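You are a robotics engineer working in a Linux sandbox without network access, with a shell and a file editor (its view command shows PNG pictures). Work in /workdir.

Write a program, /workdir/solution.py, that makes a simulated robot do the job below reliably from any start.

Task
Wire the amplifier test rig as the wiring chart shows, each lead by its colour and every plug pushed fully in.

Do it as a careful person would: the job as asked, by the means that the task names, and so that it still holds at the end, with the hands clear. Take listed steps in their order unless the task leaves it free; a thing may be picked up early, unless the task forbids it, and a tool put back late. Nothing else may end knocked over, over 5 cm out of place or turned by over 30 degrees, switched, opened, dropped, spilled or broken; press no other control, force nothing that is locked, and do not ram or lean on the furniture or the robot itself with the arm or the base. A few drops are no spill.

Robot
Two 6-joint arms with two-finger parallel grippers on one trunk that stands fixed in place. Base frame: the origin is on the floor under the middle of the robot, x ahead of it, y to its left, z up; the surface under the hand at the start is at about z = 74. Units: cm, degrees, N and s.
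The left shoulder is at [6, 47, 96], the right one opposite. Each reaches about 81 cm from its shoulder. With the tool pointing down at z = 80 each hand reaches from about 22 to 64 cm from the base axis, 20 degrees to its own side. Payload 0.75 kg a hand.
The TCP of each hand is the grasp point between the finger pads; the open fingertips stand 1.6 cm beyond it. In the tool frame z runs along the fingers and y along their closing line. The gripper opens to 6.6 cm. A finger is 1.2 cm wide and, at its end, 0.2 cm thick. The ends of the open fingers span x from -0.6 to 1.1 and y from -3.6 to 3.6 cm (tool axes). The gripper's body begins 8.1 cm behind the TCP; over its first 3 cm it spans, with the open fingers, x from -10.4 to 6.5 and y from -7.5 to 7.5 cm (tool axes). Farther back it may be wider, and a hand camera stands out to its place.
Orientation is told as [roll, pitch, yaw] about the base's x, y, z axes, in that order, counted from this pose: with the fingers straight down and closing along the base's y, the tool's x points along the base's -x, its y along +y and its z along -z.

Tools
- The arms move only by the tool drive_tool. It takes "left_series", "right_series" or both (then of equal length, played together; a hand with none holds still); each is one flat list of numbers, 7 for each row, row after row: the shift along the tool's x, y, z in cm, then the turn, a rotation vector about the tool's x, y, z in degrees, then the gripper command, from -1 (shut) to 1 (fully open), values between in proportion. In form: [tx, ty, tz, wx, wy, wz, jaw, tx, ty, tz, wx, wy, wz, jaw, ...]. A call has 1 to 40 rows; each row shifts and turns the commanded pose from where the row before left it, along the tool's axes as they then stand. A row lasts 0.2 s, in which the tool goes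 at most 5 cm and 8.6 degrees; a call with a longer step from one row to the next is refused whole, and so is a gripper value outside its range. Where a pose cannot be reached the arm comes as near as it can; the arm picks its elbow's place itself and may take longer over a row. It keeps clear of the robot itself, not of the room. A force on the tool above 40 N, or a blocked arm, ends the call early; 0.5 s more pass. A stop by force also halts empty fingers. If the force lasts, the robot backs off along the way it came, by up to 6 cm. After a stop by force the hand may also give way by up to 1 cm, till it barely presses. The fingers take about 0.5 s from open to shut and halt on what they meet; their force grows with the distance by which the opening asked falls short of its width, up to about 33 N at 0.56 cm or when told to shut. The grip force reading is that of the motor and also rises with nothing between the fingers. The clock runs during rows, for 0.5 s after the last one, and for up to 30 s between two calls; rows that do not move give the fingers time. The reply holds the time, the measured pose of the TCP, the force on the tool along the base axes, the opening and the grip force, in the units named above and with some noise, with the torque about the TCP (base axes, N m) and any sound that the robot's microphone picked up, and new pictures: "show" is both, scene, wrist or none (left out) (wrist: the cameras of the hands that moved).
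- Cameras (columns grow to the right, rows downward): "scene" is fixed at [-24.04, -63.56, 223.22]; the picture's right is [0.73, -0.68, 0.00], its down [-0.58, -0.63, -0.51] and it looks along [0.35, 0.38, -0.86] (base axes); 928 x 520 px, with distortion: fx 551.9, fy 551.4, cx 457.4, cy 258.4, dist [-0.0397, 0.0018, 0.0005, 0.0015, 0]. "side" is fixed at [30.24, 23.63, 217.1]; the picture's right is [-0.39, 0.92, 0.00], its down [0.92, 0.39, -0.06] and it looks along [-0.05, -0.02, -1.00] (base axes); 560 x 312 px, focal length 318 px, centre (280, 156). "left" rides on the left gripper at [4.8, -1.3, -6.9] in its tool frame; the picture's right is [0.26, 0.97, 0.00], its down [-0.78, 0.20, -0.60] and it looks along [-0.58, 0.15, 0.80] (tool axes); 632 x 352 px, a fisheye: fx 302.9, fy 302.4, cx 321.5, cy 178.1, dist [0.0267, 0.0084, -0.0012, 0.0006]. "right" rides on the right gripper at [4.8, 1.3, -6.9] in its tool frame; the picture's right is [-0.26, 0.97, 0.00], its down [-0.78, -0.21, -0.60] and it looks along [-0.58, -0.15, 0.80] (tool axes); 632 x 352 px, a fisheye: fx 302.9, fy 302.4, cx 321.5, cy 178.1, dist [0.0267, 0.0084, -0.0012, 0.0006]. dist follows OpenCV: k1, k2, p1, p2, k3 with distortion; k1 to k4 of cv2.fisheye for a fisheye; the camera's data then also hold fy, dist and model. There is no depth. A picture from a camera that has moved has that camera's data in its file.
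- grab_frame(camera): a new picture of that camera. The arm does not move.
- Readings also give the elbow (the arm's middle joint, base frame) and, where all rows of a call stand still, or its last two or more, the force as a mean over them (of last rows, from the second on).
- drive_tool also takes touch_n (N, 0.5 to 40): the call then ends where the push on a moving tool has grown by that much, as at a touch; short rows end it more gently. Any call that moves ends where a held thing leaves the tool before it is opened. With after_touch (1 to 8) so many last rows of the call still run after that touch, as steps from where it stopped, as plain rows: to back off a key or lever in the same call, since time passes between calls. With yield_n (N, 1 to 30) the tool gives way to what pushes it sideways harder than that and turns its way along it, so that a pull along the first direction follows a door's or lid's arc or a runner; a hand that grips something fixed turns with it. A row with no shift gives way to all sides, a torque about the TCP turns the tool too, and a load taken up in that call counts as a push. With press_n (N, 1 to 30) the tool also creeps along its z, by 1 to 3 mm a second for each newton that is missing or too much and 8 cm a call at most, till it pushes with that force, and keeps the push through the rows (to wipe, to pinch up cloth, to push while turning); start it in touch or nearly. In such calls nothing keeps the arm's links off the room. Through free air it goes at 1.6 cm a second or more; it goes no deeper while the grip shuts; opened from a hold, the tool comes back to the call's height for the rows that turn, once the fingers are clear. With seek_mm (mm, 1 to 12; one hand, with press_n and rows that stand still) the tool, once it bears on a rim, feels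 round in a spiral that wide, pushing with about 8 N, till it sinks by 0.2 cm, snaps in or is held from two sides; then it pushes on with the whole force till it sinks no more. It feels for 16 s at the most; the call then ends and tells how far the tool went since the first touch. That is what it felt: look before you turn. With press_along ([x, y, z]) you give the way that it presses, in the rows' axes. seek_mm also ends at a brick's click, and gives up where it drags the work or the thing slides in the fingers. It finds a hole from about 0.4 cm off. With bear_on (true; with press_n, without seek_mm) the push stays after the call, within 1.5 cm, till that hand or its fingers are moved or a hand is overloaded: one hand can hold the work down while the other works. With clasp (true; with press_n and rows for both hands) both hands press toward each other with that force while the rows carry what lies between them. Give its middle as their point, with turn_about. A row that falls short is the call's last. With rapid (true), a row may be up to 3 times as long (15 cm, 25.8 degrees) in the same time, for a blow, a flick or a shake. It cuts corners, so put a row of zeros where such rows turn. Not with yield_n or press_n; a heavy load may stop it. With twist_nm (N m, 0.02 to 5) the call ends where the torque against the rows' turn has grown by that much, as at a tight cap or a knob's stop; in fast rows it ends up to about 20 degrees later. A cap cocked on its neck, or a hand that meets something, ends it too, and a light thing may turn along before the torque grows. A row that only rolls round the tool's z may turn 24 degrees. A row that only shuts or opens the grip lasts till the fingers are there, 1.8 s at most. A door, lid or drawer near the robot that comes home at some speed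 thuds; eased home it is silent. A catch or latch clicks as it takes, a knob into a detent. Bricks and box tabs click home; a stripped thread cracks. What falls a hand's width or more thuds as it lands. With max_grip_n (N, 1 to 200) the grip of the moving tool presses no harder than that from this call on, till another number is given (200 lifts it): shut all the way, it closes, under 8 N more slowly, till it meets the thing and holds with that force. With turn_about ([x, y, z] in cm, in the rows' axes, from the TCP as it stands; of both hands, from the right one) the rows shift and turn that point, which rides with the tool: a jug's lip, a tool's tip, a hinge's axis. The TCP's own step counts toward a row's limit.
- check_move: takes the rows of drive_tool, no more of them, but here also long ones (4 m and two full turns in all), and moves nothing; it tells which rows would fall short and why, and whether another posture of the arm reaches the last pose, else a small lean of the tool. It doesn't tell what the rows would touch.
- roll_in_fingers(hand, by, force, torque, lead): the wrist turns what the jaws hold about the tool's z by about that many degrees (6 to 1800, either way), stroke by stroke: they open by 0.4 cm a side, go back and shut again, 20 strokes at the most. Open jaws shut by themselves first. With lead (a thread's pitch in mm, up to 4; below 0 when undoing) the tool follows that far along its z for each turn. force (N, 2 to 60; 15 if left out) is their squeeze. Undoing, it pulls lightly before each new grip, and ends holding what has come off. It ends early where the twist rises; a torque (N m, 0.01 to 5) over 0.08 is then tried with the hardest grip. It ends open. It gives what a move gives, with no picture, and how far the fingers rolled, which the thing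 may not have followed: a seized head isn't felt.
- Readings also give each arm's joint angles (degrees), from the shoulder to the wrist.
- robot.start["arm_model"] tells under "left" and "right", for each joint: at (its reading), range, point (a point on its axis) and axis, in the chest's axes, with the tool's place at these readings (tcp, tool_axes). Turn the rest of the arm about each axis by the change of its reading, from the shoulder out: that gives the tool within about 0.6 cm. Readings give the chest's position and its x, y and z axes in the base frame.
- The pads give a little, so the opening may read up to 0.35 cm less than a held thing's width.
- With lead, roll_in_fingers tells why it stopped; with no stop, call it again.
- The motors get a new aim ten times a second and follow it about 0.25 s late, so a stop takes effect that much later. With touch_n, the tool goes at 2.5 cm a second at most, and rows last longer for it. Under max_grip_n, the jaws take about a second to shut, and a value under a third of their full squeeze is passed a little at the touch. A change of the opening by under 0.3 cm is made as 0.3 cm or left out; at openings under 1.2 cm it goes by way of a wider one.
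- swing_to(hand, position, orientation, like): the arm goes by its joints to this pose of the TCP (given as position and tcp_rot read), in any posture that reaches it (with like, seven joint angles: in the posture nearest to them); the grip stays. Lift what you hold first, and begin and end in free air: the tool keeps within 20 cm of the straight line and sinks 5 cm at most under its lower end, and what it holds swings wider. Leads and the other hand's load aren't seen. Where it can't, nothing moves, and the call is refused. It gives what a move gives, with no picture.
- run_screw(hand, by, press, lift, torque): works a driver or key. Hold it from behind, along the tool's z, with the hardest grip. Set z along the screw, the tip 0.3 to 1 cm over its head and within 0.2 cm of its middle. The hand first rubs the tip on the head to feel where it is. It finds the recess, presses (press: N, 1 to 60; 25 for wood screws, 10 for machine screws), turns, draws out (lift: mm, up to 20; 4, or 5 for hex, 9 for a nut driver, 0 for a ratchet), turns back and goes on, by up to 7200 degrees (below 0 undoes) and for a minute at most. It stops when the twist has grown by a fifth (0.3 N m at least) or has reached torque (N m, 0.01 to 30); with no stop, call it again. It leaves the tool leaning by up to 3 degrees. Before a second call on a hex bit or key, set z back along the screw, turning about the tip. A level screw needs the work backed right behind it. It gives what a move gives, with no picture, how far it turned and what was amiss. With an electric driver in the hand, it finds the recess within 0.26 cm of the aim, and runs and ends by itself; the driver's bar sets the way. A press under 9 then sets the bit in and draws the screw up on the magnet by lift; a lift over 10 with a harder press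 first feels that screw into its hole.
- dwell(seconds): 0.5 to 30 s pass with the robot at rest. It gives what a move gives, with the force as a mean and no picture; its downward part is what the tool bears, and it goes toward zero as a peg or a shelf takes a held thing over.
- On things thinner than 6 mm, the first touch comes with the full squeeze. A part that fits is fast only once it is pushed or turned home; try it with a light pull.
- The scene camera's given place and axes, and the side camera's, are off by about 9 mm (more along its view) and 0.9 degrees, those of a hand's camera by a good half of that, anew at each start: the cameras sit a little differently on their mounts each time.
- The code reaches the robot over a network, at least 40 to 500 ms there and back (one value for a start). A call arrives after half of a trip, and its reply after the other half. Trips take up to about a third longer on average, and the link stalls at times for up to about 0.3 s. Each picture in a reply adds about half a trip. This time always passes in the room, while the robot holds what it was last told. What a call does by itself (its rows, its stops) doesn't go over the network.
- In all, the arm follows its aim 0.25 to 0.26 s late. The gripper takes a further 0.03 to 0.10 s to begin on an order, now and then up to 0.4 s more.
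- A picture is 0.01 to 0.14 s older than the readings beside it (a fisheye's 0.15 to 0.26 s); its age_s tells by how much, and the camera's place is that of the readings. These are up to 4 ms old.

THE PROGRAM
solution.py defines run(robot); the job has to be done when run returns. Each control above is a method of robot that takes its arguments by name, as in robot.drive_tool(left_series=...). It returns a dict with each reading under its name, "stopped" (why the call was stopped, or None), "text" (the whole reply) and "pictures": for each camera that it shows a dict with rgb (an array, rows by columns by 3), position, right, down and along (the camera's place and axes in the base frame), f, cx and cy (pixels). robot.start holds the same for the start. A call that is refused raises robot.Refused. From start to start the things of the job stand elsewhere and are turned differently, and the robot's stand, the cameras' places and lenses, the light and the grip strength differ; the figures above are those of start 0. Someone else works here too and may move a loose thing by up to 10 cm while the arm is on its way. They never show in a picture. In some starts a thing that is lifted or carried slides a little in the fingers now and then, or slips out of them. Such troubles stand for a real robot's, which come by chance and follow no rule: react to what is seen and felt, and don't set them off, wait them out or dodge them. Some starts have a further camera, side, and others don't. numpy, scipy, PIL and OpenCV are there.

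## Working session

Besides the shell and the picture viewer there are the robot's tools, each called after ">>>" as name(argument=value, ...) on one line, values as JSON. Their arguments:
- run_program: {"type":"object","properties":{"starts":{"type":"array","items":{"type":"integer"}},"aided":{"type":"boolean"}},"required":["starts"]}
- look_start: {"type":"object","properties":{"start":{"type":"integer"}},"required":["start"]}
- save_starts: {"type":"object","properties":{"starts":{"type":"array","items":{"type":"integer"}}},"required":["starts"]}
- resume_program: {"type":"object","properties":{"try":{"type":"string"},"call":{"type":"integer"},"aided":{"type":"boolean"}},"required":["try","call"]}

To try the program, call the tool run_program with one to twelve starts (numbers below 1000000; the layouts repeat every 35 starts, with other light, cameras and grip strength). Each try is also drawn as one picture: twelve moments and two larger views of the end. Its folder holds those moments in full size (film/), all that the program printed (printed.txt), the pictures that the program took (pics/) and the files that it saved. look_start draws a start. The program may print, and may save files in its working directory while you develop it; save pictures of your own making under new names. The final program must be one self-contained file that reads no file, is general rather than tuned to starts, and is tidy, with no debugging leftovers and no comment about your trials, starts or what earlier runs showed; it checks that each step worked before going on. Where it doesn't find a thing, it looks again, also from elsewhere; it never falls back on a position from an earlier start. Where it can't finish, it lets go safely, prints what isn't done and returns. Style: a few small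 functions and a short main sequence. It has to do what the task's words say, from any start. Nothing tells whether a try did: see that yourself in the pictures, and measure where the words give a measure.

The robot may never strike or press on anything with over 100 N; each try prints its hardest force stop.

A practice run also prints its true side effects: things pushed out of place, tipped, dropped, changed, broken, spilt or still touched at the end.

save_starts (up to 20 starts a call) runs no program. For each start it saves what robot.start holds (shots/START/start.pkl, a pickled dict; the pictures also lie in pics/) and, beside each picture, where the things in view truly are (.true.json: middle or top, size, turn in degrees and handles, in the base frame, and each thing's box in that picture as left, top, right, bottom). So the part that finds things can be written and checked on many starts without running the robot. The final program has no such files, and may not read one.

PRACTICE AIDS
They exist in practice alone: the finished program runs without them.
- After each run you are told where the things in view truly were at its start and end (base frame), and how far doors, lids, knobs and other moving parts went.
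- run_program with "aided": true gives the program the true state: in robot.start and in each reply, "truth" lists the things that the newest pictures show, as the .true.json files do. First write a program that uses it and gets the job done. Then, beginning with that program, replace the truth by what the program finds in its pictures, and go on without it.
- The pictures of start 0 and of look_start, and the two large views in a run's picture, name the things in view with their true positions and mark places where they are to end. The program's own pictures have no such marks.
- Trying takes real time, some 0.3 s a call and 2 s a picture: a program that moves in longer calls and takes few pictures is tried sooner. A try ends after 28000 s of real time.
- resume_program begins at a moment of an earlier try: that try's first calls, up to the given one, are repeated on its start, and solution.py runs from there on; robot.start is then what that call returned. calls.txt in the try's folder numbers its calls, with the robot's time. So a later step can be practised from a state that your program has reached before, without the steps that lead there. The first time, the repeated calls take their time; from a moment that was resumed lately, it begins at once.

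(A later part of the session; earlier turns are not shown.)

```bash
cd /workdir && ls && ls src && wc -l src/*
```

```text
a1.pkl
a1.py
a2.pkl
a2.py
a3.py
a4.py
a5.pkl
a5.py
a6.npy
a6.py
a7.py
b1.py
b2.py
b3.pkl
b3.py
b4.py
b5.py
b6.pkl
b6.py
ba.pkl
ba.py
base.py
build.py
c1.pkl
c1.py
c2.py
c3.pkl
c3.py
cal.pkl
cal.py
cal2.pkl
cam.py
d1.py
dev.py
e1.py
e2.py
e3.py
e4.py
e5.py
e6.py
exp.py
exp_order.py
harvest.py
kin.py
lg.py
lib.py
mont.py
mounts.pkl
pics
pv.py
q1.py
q2.py
q3.py
q4.npy
q4.py
q5.py
r1.py
replay.py
runs
shots
show.py
sm.py
solution.py
src
src_old3
src_old4
start0
t1.py
t10.py
t2.py
t3.py
t4.py
t5.py
t6.py
t7.py
t8.py
t9.py
trk.py
v
views
w1.py
w2.py
z1.py
z2.py
z3.py
zoom.py
10_geometry.py
20_edges.py
30_plugs.py
40_arms.py
50_rig.py
60_leads.py
90_main.py
   95 src/10_geometry.py
  181 src/20_edges.py
  118 src/30_plugs.py
  194 src/40_arms.py
  190 src/50_rig.py
  275 src/60_leads.py
   12 src/90_main.py
 1065 total
```

```bash
cd /workdir && cat src/10* src/20* src/30*
```

```text
"""Wire the amplifier test rig with two soft arms and their hand cameras.

The rig stands loose and slides before a plug goes home. It is therefore slid to where one hand
can hold it from behind while the other presses the plugs in, side by side, and then put back.
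Poses are 4 x 4 matrices, in cm. Rig frame: origin on the table under the middle of the front
faces, x into the sockets, z up. Plug frame: origin at the body's rear shoulder, x to the pin.
"""
from collections import namedtuple
from contextlib import suppress
from itertools import compress, product

import cv2
import numpy as np
from numpy.linalg import inv, norm
from scipy.optimize import least_squares
from scipy.spatial.transform import Rotation

TABLE = 74.0
SOCKET_Z = 4.24
SOCKETS = {'supply -': 31.72, 'supply +': 27.31, '10A': 17.99, 'COM': 13.98, 'DC +': 6.55, 'DC -': 2.97,
           'IN': -1.24, 'SPK +': -5.42, 'SPK -': -9.02, 'OUT': -17.22, 'speaker +': -27.48,
           'speaker -': -31.48}
CHART = {'yellow': ('COM', 'DC +'), 'red': ('supply +', '10A'), 'black': ('supply -', 'DC -'),
         'green': ('OUT', 'IN'), 'blue': ('speaker +', 'SPK +'), 'white': ('speaker -', 'SPK -')}
# Left side, right side, top, back and colour of each unit on the rig's board.
UNITS = [(35.5, 23.53, 8.16, 10.56, (150, 145, 128)), (20.74, 11.21, 6.18, 10.72, (45, 43, 42)),
         (8.7, -11.19, 6.18, 9.84, (45, 43, 42)), (-13.7, -20.67, 6.14, 10.0, (150, 145, 128)),
         (-23.52, -35.4, 8.14, 10.7, (135, 100, 55))]


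class Hitch(Exception):
    """A step that went wrong."""


# ---------------------------------------------------------------- geometry

def unit(v):
    return v / (norm(v, axis=-1, keepdims=True) + 1e-12)


def pose(position=(0, 0, 0), roll=0, pitch=0, yaw=0):
    T = np.eye(4)
    T[:3, :3] = Rotation.from_euler('xyz', [roll, pitch, yaw], degrees=True).as_matrix()
    T[:3, 3] = position
    return T


def hand(position, roll=0, pitch=0, yaw=0):
    """A tool pose, with the angles counted from fingers straight down."""
    return pose(position, roll, pitch, yaw) @ np.diag([-1., 1, -1, 1])


def heading(T):
    return np.degrees(np.arctan2(T[1, 0], T[0, 0]))


def facing(tool):
    """The yaw of a tool that points roughly down."""
    return heading(tool @ pose(yaw=90)) - 90


def shifted(T, x=0, y=0, z=0):
    return pose((x, y, z)) @ T


def placed(T, points):
    return np.asarray(points, float) @ T[:3, :3].T + T[:3, 3]


def nudged(T, step):
    """T shifted by step[:3] and turned about its own origin by the rotation vector step[3:]."""
    T = T.copy()
    T[:3, :3] = cv2.Rodrigues(step[3:])[0] @ T[:3, :3]
    T[:3, 3] += step[:3]
    return T


def difference(A, B):
    """The step that takes B to A."""
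    return np.r_[A[:3, 3] - B[:3, 3], Rotation.from_matrix(A[:3, :3] @ B[:3, :3].T).as_rotvec()]


def level(T, height):
    """T laid flat at that height."""
    return pose((*T[:2, 3], height), yaw=heading(T))


def wrapped(angle):
    return (angle + 180) % 360 - 180


def grid(*axes):
    return np.stack(np.meshgrid(*axes, indexing='ij'), -1)


# ---------------------------------------------------------------- pictures and edge models

def tones(rgb):
    """Log brightness and two log colour differences: their changes do not depend on the light."""
    mix = np.array([[1 / 3, 1 / 3, 1 / 3], [1, 0, -1], [.5, -1, .5]], np.float32)
    return np.log(np.asarray(rgb, np.float32) + 25) @ mix.T


def sample(image, uv):
    maps = uv.astype(np.float32).reshape(-1, uv.shape[-2], 2)
    return cv2.remap(image, maps, None, cv2.INTER_LINEAR).reshape(*uv.shape[:-1], -1)


class View:
    """A hand camera's picture; `free` marks the pixels that the fingers do not cover."""

    def __init__(self, picture, opening):
        self.lens, self.opening = picture, opening
        self.tones = tones(picture['rgb'])
        self.free = np.pad(np.ones(np.subtract(self.tones.shape[:2], 8), np.float32), 4)

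    def pixels(self, points):
        """Fisheye projection of points given in the camera's frame."""
        radius = np.hypot(points[..., 0], points[..., 1]) + 1e-9
        angle, k = np.arctan2(radius, points[..., 2]), self.lens['dist']
        scale = angle * np.polyval([*k[::-1], 1], angle * angle) / radius
        return (points[..., :2] * scale[..., None] * (self.lens['f'], self.lens['fy'])
                + (self.lens['cx'], self.lens['cy']))

    def slopes(self, blur):
        smooth = cv2.GaussianBlur(self.tones, (0, 0), blur)
        return [cv2.Sobel(smooth, -1, *axis, scale=1 / 8) * self.free[..., None]
                for axis in ((1, 0), (0, 1))]

    def cover(self, corners):
        """Mark the convex body with these corners (camera frame) as hiding what lies behind it."""
        mixes = np.concatenate([corners * s + corners[:, None] * (1 - s) for s in (0, .25, .5)])
        outline = cv2.convexHull(self.pixels(mixes.reshape(-1, 3)).astype(np.int32))
        cv2.fillPoly(self.free, [outline], 0)
        cv2.polylines(self.free, [outline], True, 0, 5)

    def cover_fingers(self, mount):
        tip = [(-.17, 0, 1.6), (.78, 0, 1.6), (.78, .2, 1.6)]
        waist = [(-1.3, .3, -1.3), (1, .4, -2.4), (1.6, 1.9, -2.5)]
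        root = [(-4.4, 2, -15), (-1.3, 1, -8.4), (1, 3.9, -3.8), (2.5, 3.1, -4.9), (-6, 4.5, -7.4)]
        for side in (1, -1):
            for part in (tip + waist, waist + root):
                self.cover(placed(inv(mount), np.add(part, (0, self.opening / 2, 0)) * (1, side, 1)))


def line(a, b, outward, change=(0, 0, 0), spacing=.4):
    """Edge samples: point, tangent, outward direction, change of tones outward (0: unknown)."""
    a, b = np.array(a, float), np.array(b, float)
    count = max(2, int(norm(b - a) / spacing))
    return [[a + (b - a) * (i + .5) / count, unit(b - a), outward, change] for i in range(count)]


def ring(y, radius, change, count=20):
    spokes = [np.array([0, np.cos(a), np.sin(a)]) for a in np.arange(count) * 2 * np.pi / count]
    return [[(-.05, y, SOCKET_Z) + radius * s, np.cross((1, 0, 0), s), s, change] for s in spokes]


def rig_edges():
    mat, wood, table, rim = tones([(100, 108, 116), (125, 97, 58), (190, 180, 165), (150, 146, 132)])
    red, black, dark, lid, board = tones([(150, 30, 30), (33, 32, 30), (45, 43, 42), (68, 65, 63), (40, 90, 170)])
    edges = line((-.9, 37.55, 1.06), (-.9, -37.55, 1.06), (-1, 0, 0), wood - mat, .6)
    edges += line((-1.22, 38, 0), (-1.22, -38, 0), (-1, 0, -1), table - wood, .6)
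    edges += line((.96, 7.77, 6.31), (.96, -10.23, 6.31), (-1, 0, 0), lid - board, .6)
    for side, y in ((1, 7.77), (-1, -10.23)):
        edges += line((-.9, 37.55 * side, 1.06), (3, 37.55 * side, 1.06), (0, side, 0), wood - mat)
        edges += line((.96, y, 6.31), (6, y, 6.31), (0, side, 0), lid - board)
    for left, right, top, back, colour in UNITS:
        edges += line((0, left, 1.06), (0, right, 1.06), (-1, 0, -1), mat - tones(colour))
        edges += line((0, left, top), (0, right, top), (1, 0, 1), tones(np.multiply(colour, 1.5)) - tones(colour))
        edges += line((back, left, top), (back, right, top), (1, 0, 0), spacing=.6)
        for side, y in ((1, left), (-1, right)):
            edges += line((0, y, 1.06), (0, y, top), (0, side, 0), spacing=.3)
            edges += line((0, y, top), (back, y, top), (0, side, 0), spacing=.8)
    for name, y in SOCKETS.items():
        if name in ('IN', 'OUT'):
            edges += ring(y, .23, (1, 0, 0), 10)
        if name[-1] in '+A':
            edges += ring(y, .68, rim - red)
        elif -12 < y < 20:
            edges += ring(y, .92, dark - rim)
        elif name != 'OUT':
            edges += ring(y, .69, rim - black)
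    return np.array(edges)


def finger_edges(opening):
    edges = []
    for side in (1, -1):
        corners = [(-1.476, .354, -2), (-.173, 0, 1.59), (.776, 0, 1.6), (.776, .203, 1.6), (1.31, 1.319, -1)]
        corners = np.add(corners, (0, opening / 2, 0)) * (1, side, 1)
        for i, outward in ((0, (-1, -side, 0)), (1, (0, -side, 1)), (3, (1, side, 1))):
            edges += line(corners[i], corners[i + 1], outward, (1, 0, 0), .09)
    return np.array(edges)


RIG_EDGES = rig_edges()
Fit = namedtuple('Fit', 'score matched visible to_camera pivot certainty')


def project_edges(view, edges, to_camera):
    """Pixels and picture normals of edge samples."""
    uv, along, outward = (view.pixels(placed(to_camera, edges[:, 0] + offset))
                          for offset in (0, .01 * edges[:, 1], .01 * edges[:, 2]))
    normal = unit(along - uv)[:, ::-1] * (1, -1)
    return uv, normal * np.sign(((outward - uv) * normal).sum(1, keepdims=True))


def edge_response(slopes, uv, normal, change):
    """Contrast across each edge sample at the pixels uv, and its likeness (0..1) to that edge."""
    gx, gy = sample(slopes[0], uv), sample(slopes[1], uv)
    across = gx * normal[:, None, :1] + gy * normal[:, None, 1:]
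    size = np.sqrt((gx ** 2 + gy ** 2).sum(-1)) + 1e-9
    contrast = np.where(change.any(1)[:, None], (across * unit(change)[:, None]).sum(-1), norm(across, axis=-1))
    return contrast, np.clip(contrast / size, 0, 1) ** 4 * size / (size + .02)


def edge_offsets(slopes, uv, normal, change, reach):
    """Distance along the normal to the best matching picture edge, and that match's quality."""
    steps = np.arange(-reach - 1, reach + 1.01, .5)
    contrast, like = edge_response(slopes, uv[:, None] + steps[:, None] * normal[:, None], normal, change)
    before, here, after = contrast[:, :-2], contrast[:, 1:-1], contrast[:, 2:]
    merit = ((here > before) & (here >= after) & (here > .012)) * like[:, 1:-1]
    best = np.arange(len(uv)), (merit * np.exp(-.5 * (steps[1:-1] / reach) ** 2)).argmax(1)
    bend = np.minimum(before[best] - 2 * here[best] + after[best], -1e-9)
    offset = steps[1:-1][best[1]] + np.clip((before[best] - after[best]) / bend, -1, 1) / 4
    return offset, np.where(merit[best] > .3, merit[best], 0)


def refine(view, slopes, edges, to_camera, guess, spread, pivot, reaches=(9, 6, 4, 3, 2, 2)):
    """Slide a model onto the picture's edges, held near the guess (both: model to camera)."""
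    pivot = pose(pivot)
    prior = 1 / np.r_[spread[:3], np.radians(spread[3:])] ** 2
    for reach in reaches:
        uv, normal = project_edges(view, edges, to_camera)
        offset, quality = edge_offsets(slopes, uv, normal, edges[:, 3], reach)
        pull = np.stack([((view.pixels(placed(to_camera, edges[:, 0] + 1e-3 * e)) - uv) * normal).sum(1)
                         for e in np.eye(3)], 1) / 1e-3
        J = np.c_[pull, np.cross(edges[:, 0] - pivot[:3, 3], pull)]
        drift, step = difference(inv(guess) @ to_camera @ pivot, pivot), np.zeros(6)
        for tolerance in (1, .6, .35, .35):
            weight = quality / (1 + ((offset - J @ step) / (reach * tolerance)) ** 2) ** 2
            certainty = J.T @ (J * weight[:, None]) / 4
            step = np.linalg.solve(certainty + np.diag(prior), J.T @ (weight * offset) / 4 - prior * drift)
        to_camera = to_camera @ nudged(pivot, step) @ inv(pivot)
    score = weight.sum() - prior @ (drift + step) ** 2 / 2
    return Fit(score, weight, sample(view.free, uv)[:, 0], to_camera, pivot, certainty)


def share(fit):
    """How much of the model's visible edges was found in the picture."""
    return fit.matched.sum() / max(fit.visible.sum(), 60)


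def fit_model(view, edges, guess, span, spread, yaws=(0,)):
    """The model's best fit within shifts of `span` round the guess."""
    distance = norm(placed(guess, edges[:, 0]), axis=1)
    edges, cell = edges[distance < distance.min() + 30], np.percentile(distance, 15) / 60
    shifts = grid(*[np.linspace(-s, s, 2 * round(s / cell / k) + 1) * (s > cell * k / 2)
                    for s, k in zip(span, (1, 1, 2))]).reshape(-1, 3)
    coarse, few, trials = view.slopes(3), edges[::1 + len(edges) // 250], []
    for yaw in yaws:
        turned = guess @ pose(yaw=yaw)
        normal = project_edges(view, few, turned)[1]
        merit = np.concatenate([
            edge_response(coarse, view.pixels(placed(turned, few[:, :1] + part)), normal, few[:, 3])[1].sum(0)
            for part in np.array_split(shifts, 1 + len(shifts) // 500)])
        for _ in range(6):
            best = merit.argmax()
            trials.append((merit[best], turned @ pose(shifts[best])))
            merit[norm(shifts - shifts[best], axis=1) < 3.1 * cell] = -1
    fine = view.slopes(1)
    starts = [guess] + [T for _, T in sorted(trials, key=lambda t: -t[0])[:7]]
    pivot = placed(inv(guess), (0, 0, 12))
    return max((refine(view, fine, edges, T, guess, spread, pivot) for T in starts), key=lambda fit: fit.score)


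# ---------------------------------------------------------------- finding plugs

PIXEL, RADIUS = .1, .55
# Tones of each lead and of a gilt pin against the table top.
LOOKS = {'black': (-.95, -.04, .02), 'red': (-.58, .8, .4), 'yellow': (-.27, .92, -.33),
         'green': (-.53, -.13, -.41), 'blue': (-.45, -.8, .06), 'white': (.18, -.03, 0), 'pin': (-.3, .25, -.08)}
Plug = namedtuple('Plug', 'score colour pose')


def patch(xs, ys):
    """Points that fill the range xs at the distances ys on both sides of a plug's axis."""
    return grid(np.arange(xs[0], xs[1] + .01, .15), np.r_[ys, np.negative(ys)]).reshape(-1, 2)


BODY, TAIL, PIN = patch((.08, 2.7), (.1, .3, .45)), patch((-1.2, -.15), (.05,)), patch((3, 4.1), (.05,))
BESIDE, JAWS = patch((0, 2.7), (.7, .9, 1.1)), patch((.3, 2.1), (.85, 1.1, 1.35))
ENDS = np.r_[patch((2.85, 3.5), (.3, .45)), patch((-.75, -.15), (.5, .65)), patch((4.6, 5), (.1,))]


def likeness(contrast, colour):
    """How much (0..1) each pixel's contrast with the table is that of the colour."""
    weights = (1, 1.5, 2) if colour in ('black', 'white') else (.35, 1, 1.5)
    look, contrast = np.multiply(LOOKS[colour], weights), contrast * weights
    if colour == 'white':
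        contrast[..., 0] = cv2.morphologyEx(cv2.GaussianBlur(contrast[..., 0], (0, 0), 1), cv2.MORPH_TOPHAT,
                                            cv2.getStructuringElement(cv2.MORPH_ELLIPSE, (17, 17))) * .8
    along = contrast @ unit(look)
    across = norm(contrast - along[..., None] * unit(look), axis=-1)
    return (np.clip(along / norm(look) * 2.5 - .8, 0, 1)
            * np.clip(2 - across / (.05 + .25 * np.abs(along)), 0, 1)).astype(np.float32)


def table_contrast(view, corner, size):
    """The picture redrawn at the height of a lying plug's axis, as contrast with the table round about."""
    axes = [c + np.arange(0, s, PIXEL) for c, s in zip(corner, size)]
    points = placed(inv(view.camera), grid(*axes, [TABLE + RADIUS])[:, :, 0])
    uv = view.pixels(points)
    image, seen = sample(view.tones, uv), (sample(view.free, uv)[..., 0] > .9) & (norm(points, axis=-1) < 48)
    sparse = np.pad(np.where(seen[..., None], image, np.inf)[3::6, 3::6], ((5, 5), (5, 5), (0, 0)), 'edge')
    windows = np.lib.stride_tricks.sliding_window_view(sparse, (11, 11), (0, 1))
    ranked = np.sort(windows.reshape(*windows.shape[:3], -1))
    rank = (np.isfinite(ranked).sum(-1) * (.6, .5, .5)).astype(int)
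    table = np.nan_to_num(np.take_along_axis(ranked, rank[..., None], -1)[..., 0], posinf=0)
    return (image - cv2.resize(table.astype(np.float32), image.shape[1::-1])) * seen[..., None], seen


def plug_edges(colour, eye):
    """A plug's outline as seen from `eye`, in parts: two sides, the front, two pin sides, the tail."""
    facing, change = np.arctan2(eye[2], eye[1]), np.negative(LOOKS[colour])

    def spoke(turn):
        return np.array([0, np.cos(facing + turn), np.sin(facing + turn)])

    def flank(side, x0, r0, x1, r1, change):
        out = spoke(side * np.arccos(r0 / np.hypot(*eye[1:])))
        return line((x0, 0, 0) + r0 * out, (x1, 0, 0) + r1 * out, out, change, .2)

    rim = [spoke(turn + np.pi * (eye[0] > 2.7)) for turn in (-1.1, -.9, -.7, -.5, .5, .7, .9, 1.1)]
    front = [[(2.7, 0, 0) + .56 * s, np.cross((1, 0, 0), s), (1, 0, 0), change] for s in rim]
    return ([flank(side, 0, .56, 2.7, .56, change) for side in (1, -1)] + [front]
            + [flank(side, 3.1, .2, 4.11, .2, (0, 0, 0)) for side in (1, -1)]
            + [flank(1, -1, .22, -.15, .37, change) + flank(-1, -1, .22, -.15, .37, change)])


def fit_plug(view, slopes, colour, guess, spread):
    """The plug's pose near the guess, and how well each part of its outline shows."""
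    to_camera = inv(view.camera) @ guess
    parts = plug_edges(colour, inv(to_camera)[:3, 3])
    reach = max(2, 55 / norm(to_camera[:3, 3]))
    fit = refine(view, slopes, np.concatenate(parts), to_camera, to_camera, spread, (1.35, 0, 0), (2 * reach, reach, reach))
    shown = [part.mean() for part in np.split(fit.matched, np.cumsum([len(part) for part in parts])[:-1])]
    return view.camera @ fit.to_camera, np.array(shown)


def coverage(image, points, poses):
    """An image's mean over a plug's points, for plugs with their middles and headings at `poses`."""
    c, s = np.cos(np.radians(poses[:, 2:])), np.sin(np.radians(poses[:, 2:]))
    x, y = points[:, 0] - 1.35, points[:, 1]
    uv = np.stack([poses[:, 1:2] + s * x + c * y, poses[:, :1] + c * x - s * y], -1) / PIXEL
    return sample(image.astype(np.float32, copy=False), uv).mean((1, 2))


def plug_shapes(own, pin):
    """Score, middle and heading of each plug-shaped patch in the images of lead and pin colour."""
    def best_of(poses):
        poses = poses.reshape(-1, 3)
        merit = sum(weight * coverage(image, points, poses) for weight, image, points in (
            (1, own, BODY), (.3, own, TAIL), (.3, pin, PIN), (-.7, own, BESIDE), (-.5, own, ENDS)))
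        return merit.max() / 1.6, poses[merit.argmax()]

    blobs = cv2.GaussianBlur(own, (0, 0), 4) - cv2.GaussianBlur(own, (0, 0), 14)
    peaks = np.argwhere((blobs > .25) & (blobs == cv2.dilate(blobs, np.ones((11, 11)))))
    coarse, fine = np.linspace(-.75, .75, 7), np.linspace(-.2, .2, 5)
    for peak in sorted(peaks, key=lambda p: -blobs[tuple(p)])[:25]:
        _, rough = best_of(grid(coarse, coarse, np.arange(0, 360, 12)) + (*peak * PIXEL, 0))
        yield best_of(grid(fine, fine, np.arange(-9, 10, 3)) + rough)


def find_plugs(view, colours, middle, reach):
    """Plugs of these colours lying on the table within `reach` of `middle`, the freest first."""
    corner = np.subtract(middle[:2], reach + 4)
    contrast, seen = table_contrast(view, corner, (2 * reach + 8,) * 2)
    slopes, clutter, plugs = view.slopes(.8), norm(contrast, axis=-1) > .3, []
    for colour in colours:
        own = likeness(contrast, colour)
        pin = likeness(contrast, 'pin') if colour != 'green' else np.clip(abs(contrast[..., 0]) * 5, 0, 1) * (1 - own)
        for score, at in plug_shapes(own, pin):
            visible, body, tip, crowded = (coverage(image, points, at[None])[0] for image, points in (
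                (seen, np.r_[BODY, PIN]), (own, BODY), (pin, PIN), (clutter, JAWS)))
            if score > .5 and visible > .9 and body > .6 and tip > .35:
                guess = pose((*corner + at[:2], TABLE + RADIUS), yaw=at[2]) @ pose((-1.35, 0, 0))
                plug, shown = fit_plug(view, slopes, colour, guess, (.3, .3, .01, .1, .1, 8))
                note('cand', colour, plug[:2, 3], heading(plug), 'score', score, body, tip, crowded, shown)
                if shown.mean() > .15:
                    plugs.append(Plug(score + shown.mean() - 2 * crowded, colour, level(plug, TABLE + RADIUS)))
    return sorted(plugs, key=lambda plug: -plug.score)
```

```bash
cd /workdir && cat src/40* src/50*
```

```text
# ---------------------------------------------------------------- arms

JOINTS = [0, 1, 3, 4, 5, 6]
STIFFNESS = np.array([310, 340, 600, 150, 250, 60]) / np.radians(1)


def usual_lag(reach):
    """Where weight and friction leave each joint beside its command, after rising and after falling."""
    return np.radians([[-.25, reach / 70 - 1, -.3, -.5, -.3, -.3], [.25, reach / 24 - .2, .6, .5, .3, .3]])


class Arm:
    """A soft arm. `tool` is the true pose of its TCP: the read joints plus their `offsets`."""

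    def __init__(self, robot, side):
        model, chest = robot.start['arm_model'][side], pose(robot.start['chest position'])
        chest[:3, :3] = np.transpose(robot.start['chest axes'])
        self.robot, self.side, self.sign = robot, side, 1 if side == 'left' else -1
        self.zero, self.limits = np.radians(model['at'])[JOINTS], np.radians(model['range'])[JOINTS]
        self.points = placed(chest, model['point'])[JOINTS]
        self.axes = unit(np.array(model['axis'])[JOINTS] @ chest[:3, :3].T)
        self.rest = chest @ pose(model['tcp'])
        self.rest[:3, :3] = Rotation.from_matrix(chest[:3, :3] @ np.transpose(model['tool_axes'])).as_matrix()
        self.offsets, self.lag, self.trail = np.zeros(6), usual_lag(30), np.zeros(6)
        self.mount, self.other, self.grip, self.jaws, self.adrift, self.snapped = None, None, None, 6.6, True, False
        self.read(robot.start)
        self.command = self.joints

    @property
    def tool(self):
        return self.forward(self.joints + self.offsets)[0]

    def read(self, reply):
        side = self.side
        self.opening, self.picture = reply[side + '_gripper_width'], reply.get('pictures', {}).get(side)
        self.snapped |= 'snap' in (reply.get('heard') or '')
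        self.joints = self.solve(hand(reply[side + '_position'], *reply[side + '_tcp_rot']),
                                 np.radians(reply[side + '_joint angles'])[JOINTS])

    def view(self):
        view = View(self.picture, self.opening)
        view.camera = self.tool @ self.mount
        view.cover_fingers(self.mount)
        return view

    def forward(self, joints):
        """Tool pose and Jacobian at these joint angles."""
        T, axes, points = np.eye(4), [], []
        for axis, point, angle in zip(self.axes, self.points, joints - self.zero):
            axes.append(T[:3, :3] @ axis)
            points.append(placed(T, point))
            step = np.eye(4)
            step[:3, :3] = cv2.Rodrigues(axis * angle)[0]
            step[:3, 3] = point - step[:3, :3] @ point
            T = T @ step
        T = T @ self.rest
        return T, np.c_[np.cross(axes, T[:3, 3] - points), axes].T

    def bearing(self, T):
        return np.degrees(np.arctan2(*(T[:2, 3] - self.points[0, :2])[::-1]))

    def coordinates(self, joints):
        """The tool's position, roll, pitch and yaw; the yaw follows the wrist without wrapping."""
        T, turn = self.forward(joints)[0], np.degrees(joints[0] - joints[5]) * self.axes[0, 2]
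        roll, pitch, yaw = Rotation.from_matrix((T @ hand((0, 0, 0)))[:3, :3]).as_euler('xyz', degrees=True)
        return np.r_[T[:3, 3], roll, pitch, turn + wrapped(yaw - turn)]

    def solve(self, T, joints=None):
        if joints is None:
            bearing, way = self.bearing(T), self.axes[0, 2]
            joints = np.radians([bearing * way, 10, 90, 0, 70, wrapped(bearing - facing(T)) * way])
        weights = np.repeat([1, 20], 3)
        for _ in range(40):
            here, J = self.forward(joints)
            miss, J = difference(T, here) * weights, J * weights[:, None]
            if norm(miss) < 1e-3:
                break
            step = np.linalg.solve(J.T @ J + .05 * np.eye(6), J.T @ miss)
            joints = joints + step * min(1, .3 / abs(step).max())
        return joints

    def reaches(self, T, elbow=35):
        """Whether the arm gets there with its elbow and its wrist still bent."""
        joints = self.solve(T)
        return (norm(difference(T, self.forward(joints)[0])) < .02
                and joints[2] > np.radians(elbow) and joints[4] * np.cos(joints[3]) > np.radians(13)
                and np.all(abs(joints - self.limits.mean(1)) < np.ptp(self.limits, axis=1) / 2 - .05))

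    def clears_body(self, T):
        """Whether the robot's own body leaves room for this pose."""
        rows = self.rows(self.solve(shifted(T, x=-.4, z=-.6)) - self.offsets, 4)
        return 'in reach' in self.robot.check_move(**{self.side + '_series': rows})['text']

    def command_for(self, goal, push):
        """Joint command that brings the tool to rest at the goal, or presses there with the force `push`."""
        joints = self.solve(goal) - self.offsets
        if push is not None:
            return joints - self.trail + self.forward(joints)[1][:3].T @ push / STIFFNESS
        if norm(goal[:3, 3] - self.tool[:3, 3]) > 4:
            self.lag = usual_lag(norm(goal[:2, 3] - self.points[0, :2]))
        joints[3:] = np.where(abs(joints - self.joints) < np.radians(.4), self.joints, joints)[3:]
        here, J = self.forward(joints + self.offsets)
        joints[:3] += np.linalg.lstsq(J[:3, :3], goal[:3, 3] - here[:3, 3], .05)[0]
        way = joints - self.joints
        return joints - np.select([way > 4e-4, way < -4e-4], self.lag, np.clip(self.joints - self.command, *self.lag))

    def learn_lag(self, before):
        lag, way, middle = np.clip(self.trail, *self.lag + [[-.02], [.02]]), self.joints - before, self.lag.mean(0)
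        self.lag[0] = np.where((way > 4e-4) & (lag < middle) | (lag < self.lag[0]), lag, self.lag[0])
        self.lag[1] = np.where((way < -4e-4) & (lag > middle) | (lag > self.lag[1]), lag, self.lag[1])

    def rows(self, command, count, hold=0):
        """Rows that lead straight from the present command to this one."""
        path = np.linspace(self.coordinates(self.command), self.coordinates(command), count + 1)
        poses = [hand(c[:3], *c[3:]) for c in path]
        steps = [difference(inv(a) @ b, np.eye(4)) for a, b in zip(poses, poses[1:])] + [np.zeros(6)] * hold
        return [float(v) for step in steps for v in (*step[:3], *np.degrees(step[3:]), self.jaws / 3.3 - 1)]

    def reset_command(self):
        """After a stop, tell the robot the commanded pose outright, so that later steps count from it."""
        if self.adrift:
            *position, roll, pitch, yaw = map(float, self.coordinates(self.command))
            with suppress(self.robot.Refused):
                self.read(self.robot.swing_to(hand=self.side, position=position, orientation=[roll, pitch, wrapped(yaw)],
                                              like=np.insert(np.degrees(self.command), 2, 0).tolist()))
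                self.adrift = False
                note('reset', self.side, np.degrees(self.joints - self.command))

    def go(self, goal, push=None, **options):
        move({self: goal}, {} if push is None else {self: push}, **options)

    def bear(self, force, **options):
        """Press with this force from where the tool stands, which leaves the stiff-running joints at rest."""
        drive({self: self.joints - self.lag.mean(0) + self.forward(self.joints)[1][:3].T @ force / STIFFNESS}, .5, **options)
        note('bear', self.side[0], np.round(force), self.tool[:3, 3], 'F', globals()['force'](self).round())

    def set_jaws(self, width):
        self.jaws = width
        drive({self: self.command}, hold=3)

    def holds(self):
        return self.jaws == 0 and .85 < self.opening < 1.15


def drive(commands, speed=4, hold=1, look=False):
    """Take the arms to these joint commands together."""
    ways = [arm.coordinates(command) - arm.coordinates(arm.command) for arm, command in commands.items()]
    count = int(max(max(norm(way[:3]) / speed, norm(way[3:]) / 6.5) for way in ways)) + 1
    series = {arm.side + '_series': arm.rows(command, count, hold + look) for arm, command in commands.items()}
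    first = next(iter(commands))
    for row in range(0, count + hold + look, 40):
        reply = first.robot.drive_tool(show='wrist' if look and row + 40 > count + hold else 'none',
                                       **{key: rows[7 * row:7 * row + 280] for key, rows in series.items()})
        short = 'out of reach' in reply['text']
        for arm in (first, first.other):
            arm.read(reply)
            if reply['stopped'] or short and arm in commands:
                arm.command, arm.adrift = arm.joints, True
        if reply['stopped'] or short:
            raise Hitch('the arm was stopped')
    for arm, command in commands.items():
        arm.command = command


def move(goals, pushes=(), speed=4, **options):
    """Take the tools to these true poses: through free air, or on the same way with `pushes` (N)."""
    pushes, before = dict(pushes), {arm: arm.joints for arm in goals}
    drive({arm: arm.command_for(goal, pushes.get(arm)) for arm, goal in goals.items()}, speed, **options)
    for arm in goals:
        note('move', arm.side[0], arm.coordinates(arm.joints + arm.offsets).round(1), 'err', difference(arm.tool, goals[arm]) * DEG, 'w', arm.opening, 'F', force(arm).round(), 'lag', np.degrees(arm.joints - arm.command).round(1), 'v', speed, 'P' * (arm in pushes))
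        if arm not in pushes:
            arm.trail = arm.joints - arm.command
            if speed < 1:
                arm.learn_lag(before[arm])


def rise(*arms, height=13):
    """Lift the hands that are lower than that over the table."""
    low = {arm: shifted(arm.tool, z=TABLE + height - arm.tool[2, 3]) for arm in arms if arm.tool[2, 3] < TABLE + height - 1.5}
    if low:
        move(low)
    for arm in arms:
        arm.reset_command()


def first_lean(arm, make, leans, elbow=35):
    """The first of the leans with which the arm reaches the pose `make(*lean)`."""
    for lean in leans:
        T = make(*lean)
        if arm.reaches(T, elbow) and (T[0, 3] > 32 or arm.clears_body(T)):
            return lean
    raise Hitch('a place is out of reach')


# ---------------------------------------------------------------- finding the rig

OFFSET_SPREAD = np.radians([.9, .4, .4, 2, 1.5, 1.5])
# Place before the rig and roll, pitch and yaw of the left hand; the right hand mirrors them.
SURVEY = [((-11, 22, 23), 0, -15, 0), ((-10, 26, 19), 0, -10, 35), ((-11, 21, 18), 0, -10, -45),
          ((-15, 17, 12), -15, -25, 0), ((-15, 45, 16), 0, -15, -60), ((-9, 32, 13), 10, -20, 0)]


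class Bench:
    """The two arms, the rig's pose and the colour that sits in each socket."""

    def __init__(self, robot):
        self.arms = left, right = Arm(robot, 'left'), Arm(robot, 'right')
        left.other, right.other = right, left
        self.rig, self.home, self.plugged = pose((49, 0, TABLE)), None, {}


def mirrored(arm, position, roll=0, pitch=0, yaw=0):
    return hand(np.multiply(position, (1, arm.sign, 1)), roll * arm.sign, pitch, yaw * arm.sign)


def find_mounts(arms):
    """Find each camera's true place on its hand from the outline of the open fingers."""
    fits = {arm: [] for arm in arms}
    for spot in ((27, 42, 98), (24, 30, 92), (27, 55, 94), (22, 36, 88)):
        move({arm: mirrored(arm, spot, pitch=5) for arm in arms}, look=True)
        for arm in arms:
            camera = pose(arm.picture['position'])
            camera[:3, :3] = np.transpose([arm.picture[axis] for axis in ('right', 'down', 'along')])
            fits[arm].append(fit_model(View(arm.picture, arm.opening), finger_edges(arm.opening),
                                       inv(camera) @ arm.tool, (1.8, 1.8, 1.8), (.7, .7, .7, .4, .4, .4)))
            arm.mount = inv(max(fits[arm], key=share).to_camera)
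            note('mount', arm.side, share(fits[arm][-1]), arm.mount[:3, 3])
        if all(max(map(share, fits[arm])) > .62 for arm in arms):
            return


def fit_rig(view, guess, span, spread):
    yaws = np.linspace(-6, 6, 5) if span[1] > 5 else (0,)
    fit = fit_model(view, RIG_EDGES, inv(view.camera) @ guess, span, spread, yaws)
    note('rigfit', span, fit.score, share(fit), difference(view.camera @ fit.to_camera, guess) * DEG)
    return fit if share(fit) > (.2 if span[1] > 2 else .12) and fit.score > 25 else None


def calibrate(bench, sightings):
    """Find the joint offsets and the rig's pose that explain all sightings (arm, joints, fit)."""
    slack = np.diag(np.repeat([.07, np.radians(.15)], 3) ** 2)
    weights = [inv(np.linalg.cholesky(inv(fit.certainty + 1e-2 * np.eye(6)) + slack)) for *_, fit in sightings]

    def misfit(x):
        bench.rig, terms = pose(x[:3], yaw=x[3]), [[(x[2] - TABLE) / .03]]
        for arm, offsets in zip(bench.arms, x[4:].reshape(2, 6)):
            arm.offsets = offsets * OFFSET_SPREAD
        for weight, (arm, joints, fit) in zip(weights, sightings):
            seen = arm.forward(joints + arm.offsets)[0] @ arm.mount @ fit.to_camera
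            terms.append(weight @ difference(inv(seen) @ bench.rig @ fit.pivot, fit.pivot))
        return np.concatenate(terms + [x[4:]])

    guess = np.r_[bench.rig[:3, 3], heading(bench.rig), *(arm.offsets / OFFSET_SPREAD for arm in bench.arms)]
    misfit(least_squares(misfit, guess, loss='soft_l1', f_scale=2, ftol=1e-5, max_nfev=30).x)
    note('calib', bench.rig[:3, 3], heading(bench.rig), *(np.degrees(a.offsets) for a in bench.arms), 'cost', norm(misfit(np.r_[bench.rig[:3, 3], heading(bench.rig), *(arm.offsets / OFFSET_SPREAD for arm in bench.arms)])) ** 2)


def survey(bench):
    """Look at the rig from several sides, which also shows each arm's joint offsets."""
    rise(*bench.arms)
    find_mounts(bench.arms)
    sightings = []
    for tried, (spot, *angles) in enumerate(SURVEY * 2, 1):
        spot = spot if sightings else (*spot[:2], 23)
        move({arm: bench.rig @ mirrored(arm, spot, *angles) for arm in bench.arms}, look=True)
        for arm in bench.arms:
            known = sum(seer is arm for seer, *_ in sightings)
            fit = (known and fit_rig(arm.view(), bench.rig, (2.5, 2.5, 1), (2, 2, 2, 4, 4, 4))
                   or fit_rig(arm.view(), bench.rig, (10, 16, 2), (8, 8, 3, 4, 4, 6)))
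            if fit:
                sightings.append((arm, arm.joints, fit))
                calibrate(bench, sightings)
        if tried >= len(SURVEY) and all(sum(seer is arm for seer, *_ in sightings) > 3 for arm in bench.arms):
            bench.home = bench.rig
            return
    raise Hitch('the rig was not found')


def sight_rig(bench, arm, span=1.5):
    """The rig's pose as this arm's newest picture shows it."""
    view = arm.view()
    fit = fit_rig(view, bench.rig, (span, span, 0), (span, span, .2, .25, .25, span))
    if not fit:
        raise Hitch('the rig is not in sight')
    bench.rig = level(view.camera @ fit.to_camera @ fit.pivot, TABLE) @ pose(-fit.pivot[:3, 3] * (1, 1, 0))
    return view.camera @ fit.to_camera


def locate_rig(bench, arm):
    """Look at the rig from above its front, and from further places if need be."""
    rise(*bench.arms)
    arm.jaws = 6.6
    for spot in ((-3, 24, 18), (-4, 32, 24), (4, 16, 24), (2, 42, 24)):
        arm.go(bench.rig @ mirrored(arm, spot), look=True)
        for span in (2.5, 12):
            with suppress(Hitch):
                return sight_rig(bench, arm, span)
    raise Hitch('the rig is lost from sight')


def park(*arms):
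    rise(*arms)
    move({arm: mirrored(arm, (34, 45, 94), pitch=5) for arm in arms})


# ---------------------------------------------------------------- moving and holding the rig

BRACING = (-10, 0, -23)


def finger_at(rig, position, pitch, roll):
    """A tool pose at a place in the rig's frame, leaning back and then sideways."""
    return rig @ pose(position, roll=roll) @ hand((0, 0, 0), pitch=pitch)


def ends_of(rig):
    return placed(rig, [(0, 35, 0), (0, -35, 0)])[:, 0]


def contact(bench, arm, out):
    """The tool's pose in the rig's frame with the shut fingers at the back (out = 1) or front of an end unit."""
    def touch(pitch):
        spot = (12, 33.3, 8) if out > 0 else (-1.15 - pitch / 33, 34, 7.6)
        return finger_at(np.eye(4), np.multiply(spot, (1, arm.sign, 1)), pitch, -20 * arm.sign * (out > 0))

    pitches = (-25, -15) if out > 0 else (-15, -5, 5)
    return touch(*first_lean(arm, lambda pitch: bench.rig @ pose((out, 0, 0)) @ touch(pitch), product(pitches)))


def shove(bench, arms, out, goal):
    """Slide the rig to the goal with fingers at the back (out = 1) or front of these arms' end units."""
    def poses(rig, gap, up=0):
        return {arm: rig @ pose((gap * out, 0, up)) @ touch for arm, touch in contacts.items()}

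    park(*bench.arms)
    contacts, start = {arm: contact(bench, arm, out) for arm in arms}, bench.rig
    for arm in arms:
        arm.jaws = 0
    for gap, up in ((-1.2 * out, 6) if out > 0 else (1.3, 6), (1.3, 2.6), (1.3, 0)):
        move(poses(start, gap, up))
    move(poses(start, .4), speed=.5)
    bench.rig = goal
    move(poses(goal, 0), {arm: (-5.5 * out, 0, 0) for arm in arms}, speed=.7)
    move(poses(goal, 1.3), speed=1.5)
    move(poses(goal, 1, 6))


def slide_rig(bench, wanted):
    """Bring the fronts of the rig's left and right end to these x, looking after each shove."""
    for _ in range(6):
        ends = ends_of(bench.rig)
        out = 1 if max(ends - wanted) > 2 else -1
        excess = (ends - wanted) * out
        note('slide miss', ends - wanted, bench.rig[1, 3])
        if max(excess) <= 2:
            return
        arms, (left, right) = list(compress(bench.arms, excess > 1)), np.where(excess > 1, wanted, ends)
        with suppress(Hitch):
            shove(bench, arms, out, pose(((left + right) / 2, bench.rig[1, 3], TABLE), yaw=np.degrees((right - left) / 70)))
        locate_rig(bench, arms[0])
    raise Hitch('the rig could not be moved')


def brace(bench, arm, socket):
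    """Lay the shut fingers on the rig's back edge, as near to the socket as the arm reaches."""
    def hook(y, back, gap=0, z=6.2):
        return finger_at(bench.rig, (back + 1.65 + gap, y, z), -17, -33 * arm.sign)

    spots = [(y, back) for left, right, _, back, _ in UNITS[1:-1] for y in np.linspace(right + 1, left - 1, 9) - arm.sign * .5
             if (y - SOCKETS[socket]) * arm.sign > 8]
    y, back = first_lean(arm, hook, sorted(spots, key=lambda spot: spot[0] * arm.sign), elbow=62)
    if norm(arm.tool[:3, 3] - hook(y, back)[:3, 3]) > 1.5:
        rise(arm)
        arm.jaws = 0
        arm.go(shifted(hook(y, back, -1, 13), y=5 * arm.sign))
        arm.go(shifted(hook(y, back, .7, 9), y=arm.sign), speed=2)
        arm.go(hook(y, back, .7), speed=1.5)
        arm.go(hook(y, back), speed=.5)
    arm.bear(BRACING)
    note('brace', y, placed(inv(bench.rig), arm.tool[:3, 3]) - (back + 1.65, y, 6.2), force(arm).round(), np.degrees(arm.joints[2]))
    if norm(arm.tool[:3, 3] - hook(y, back)[:3, 3]) > 2:
        raise Hitch('the rig is not held')
```

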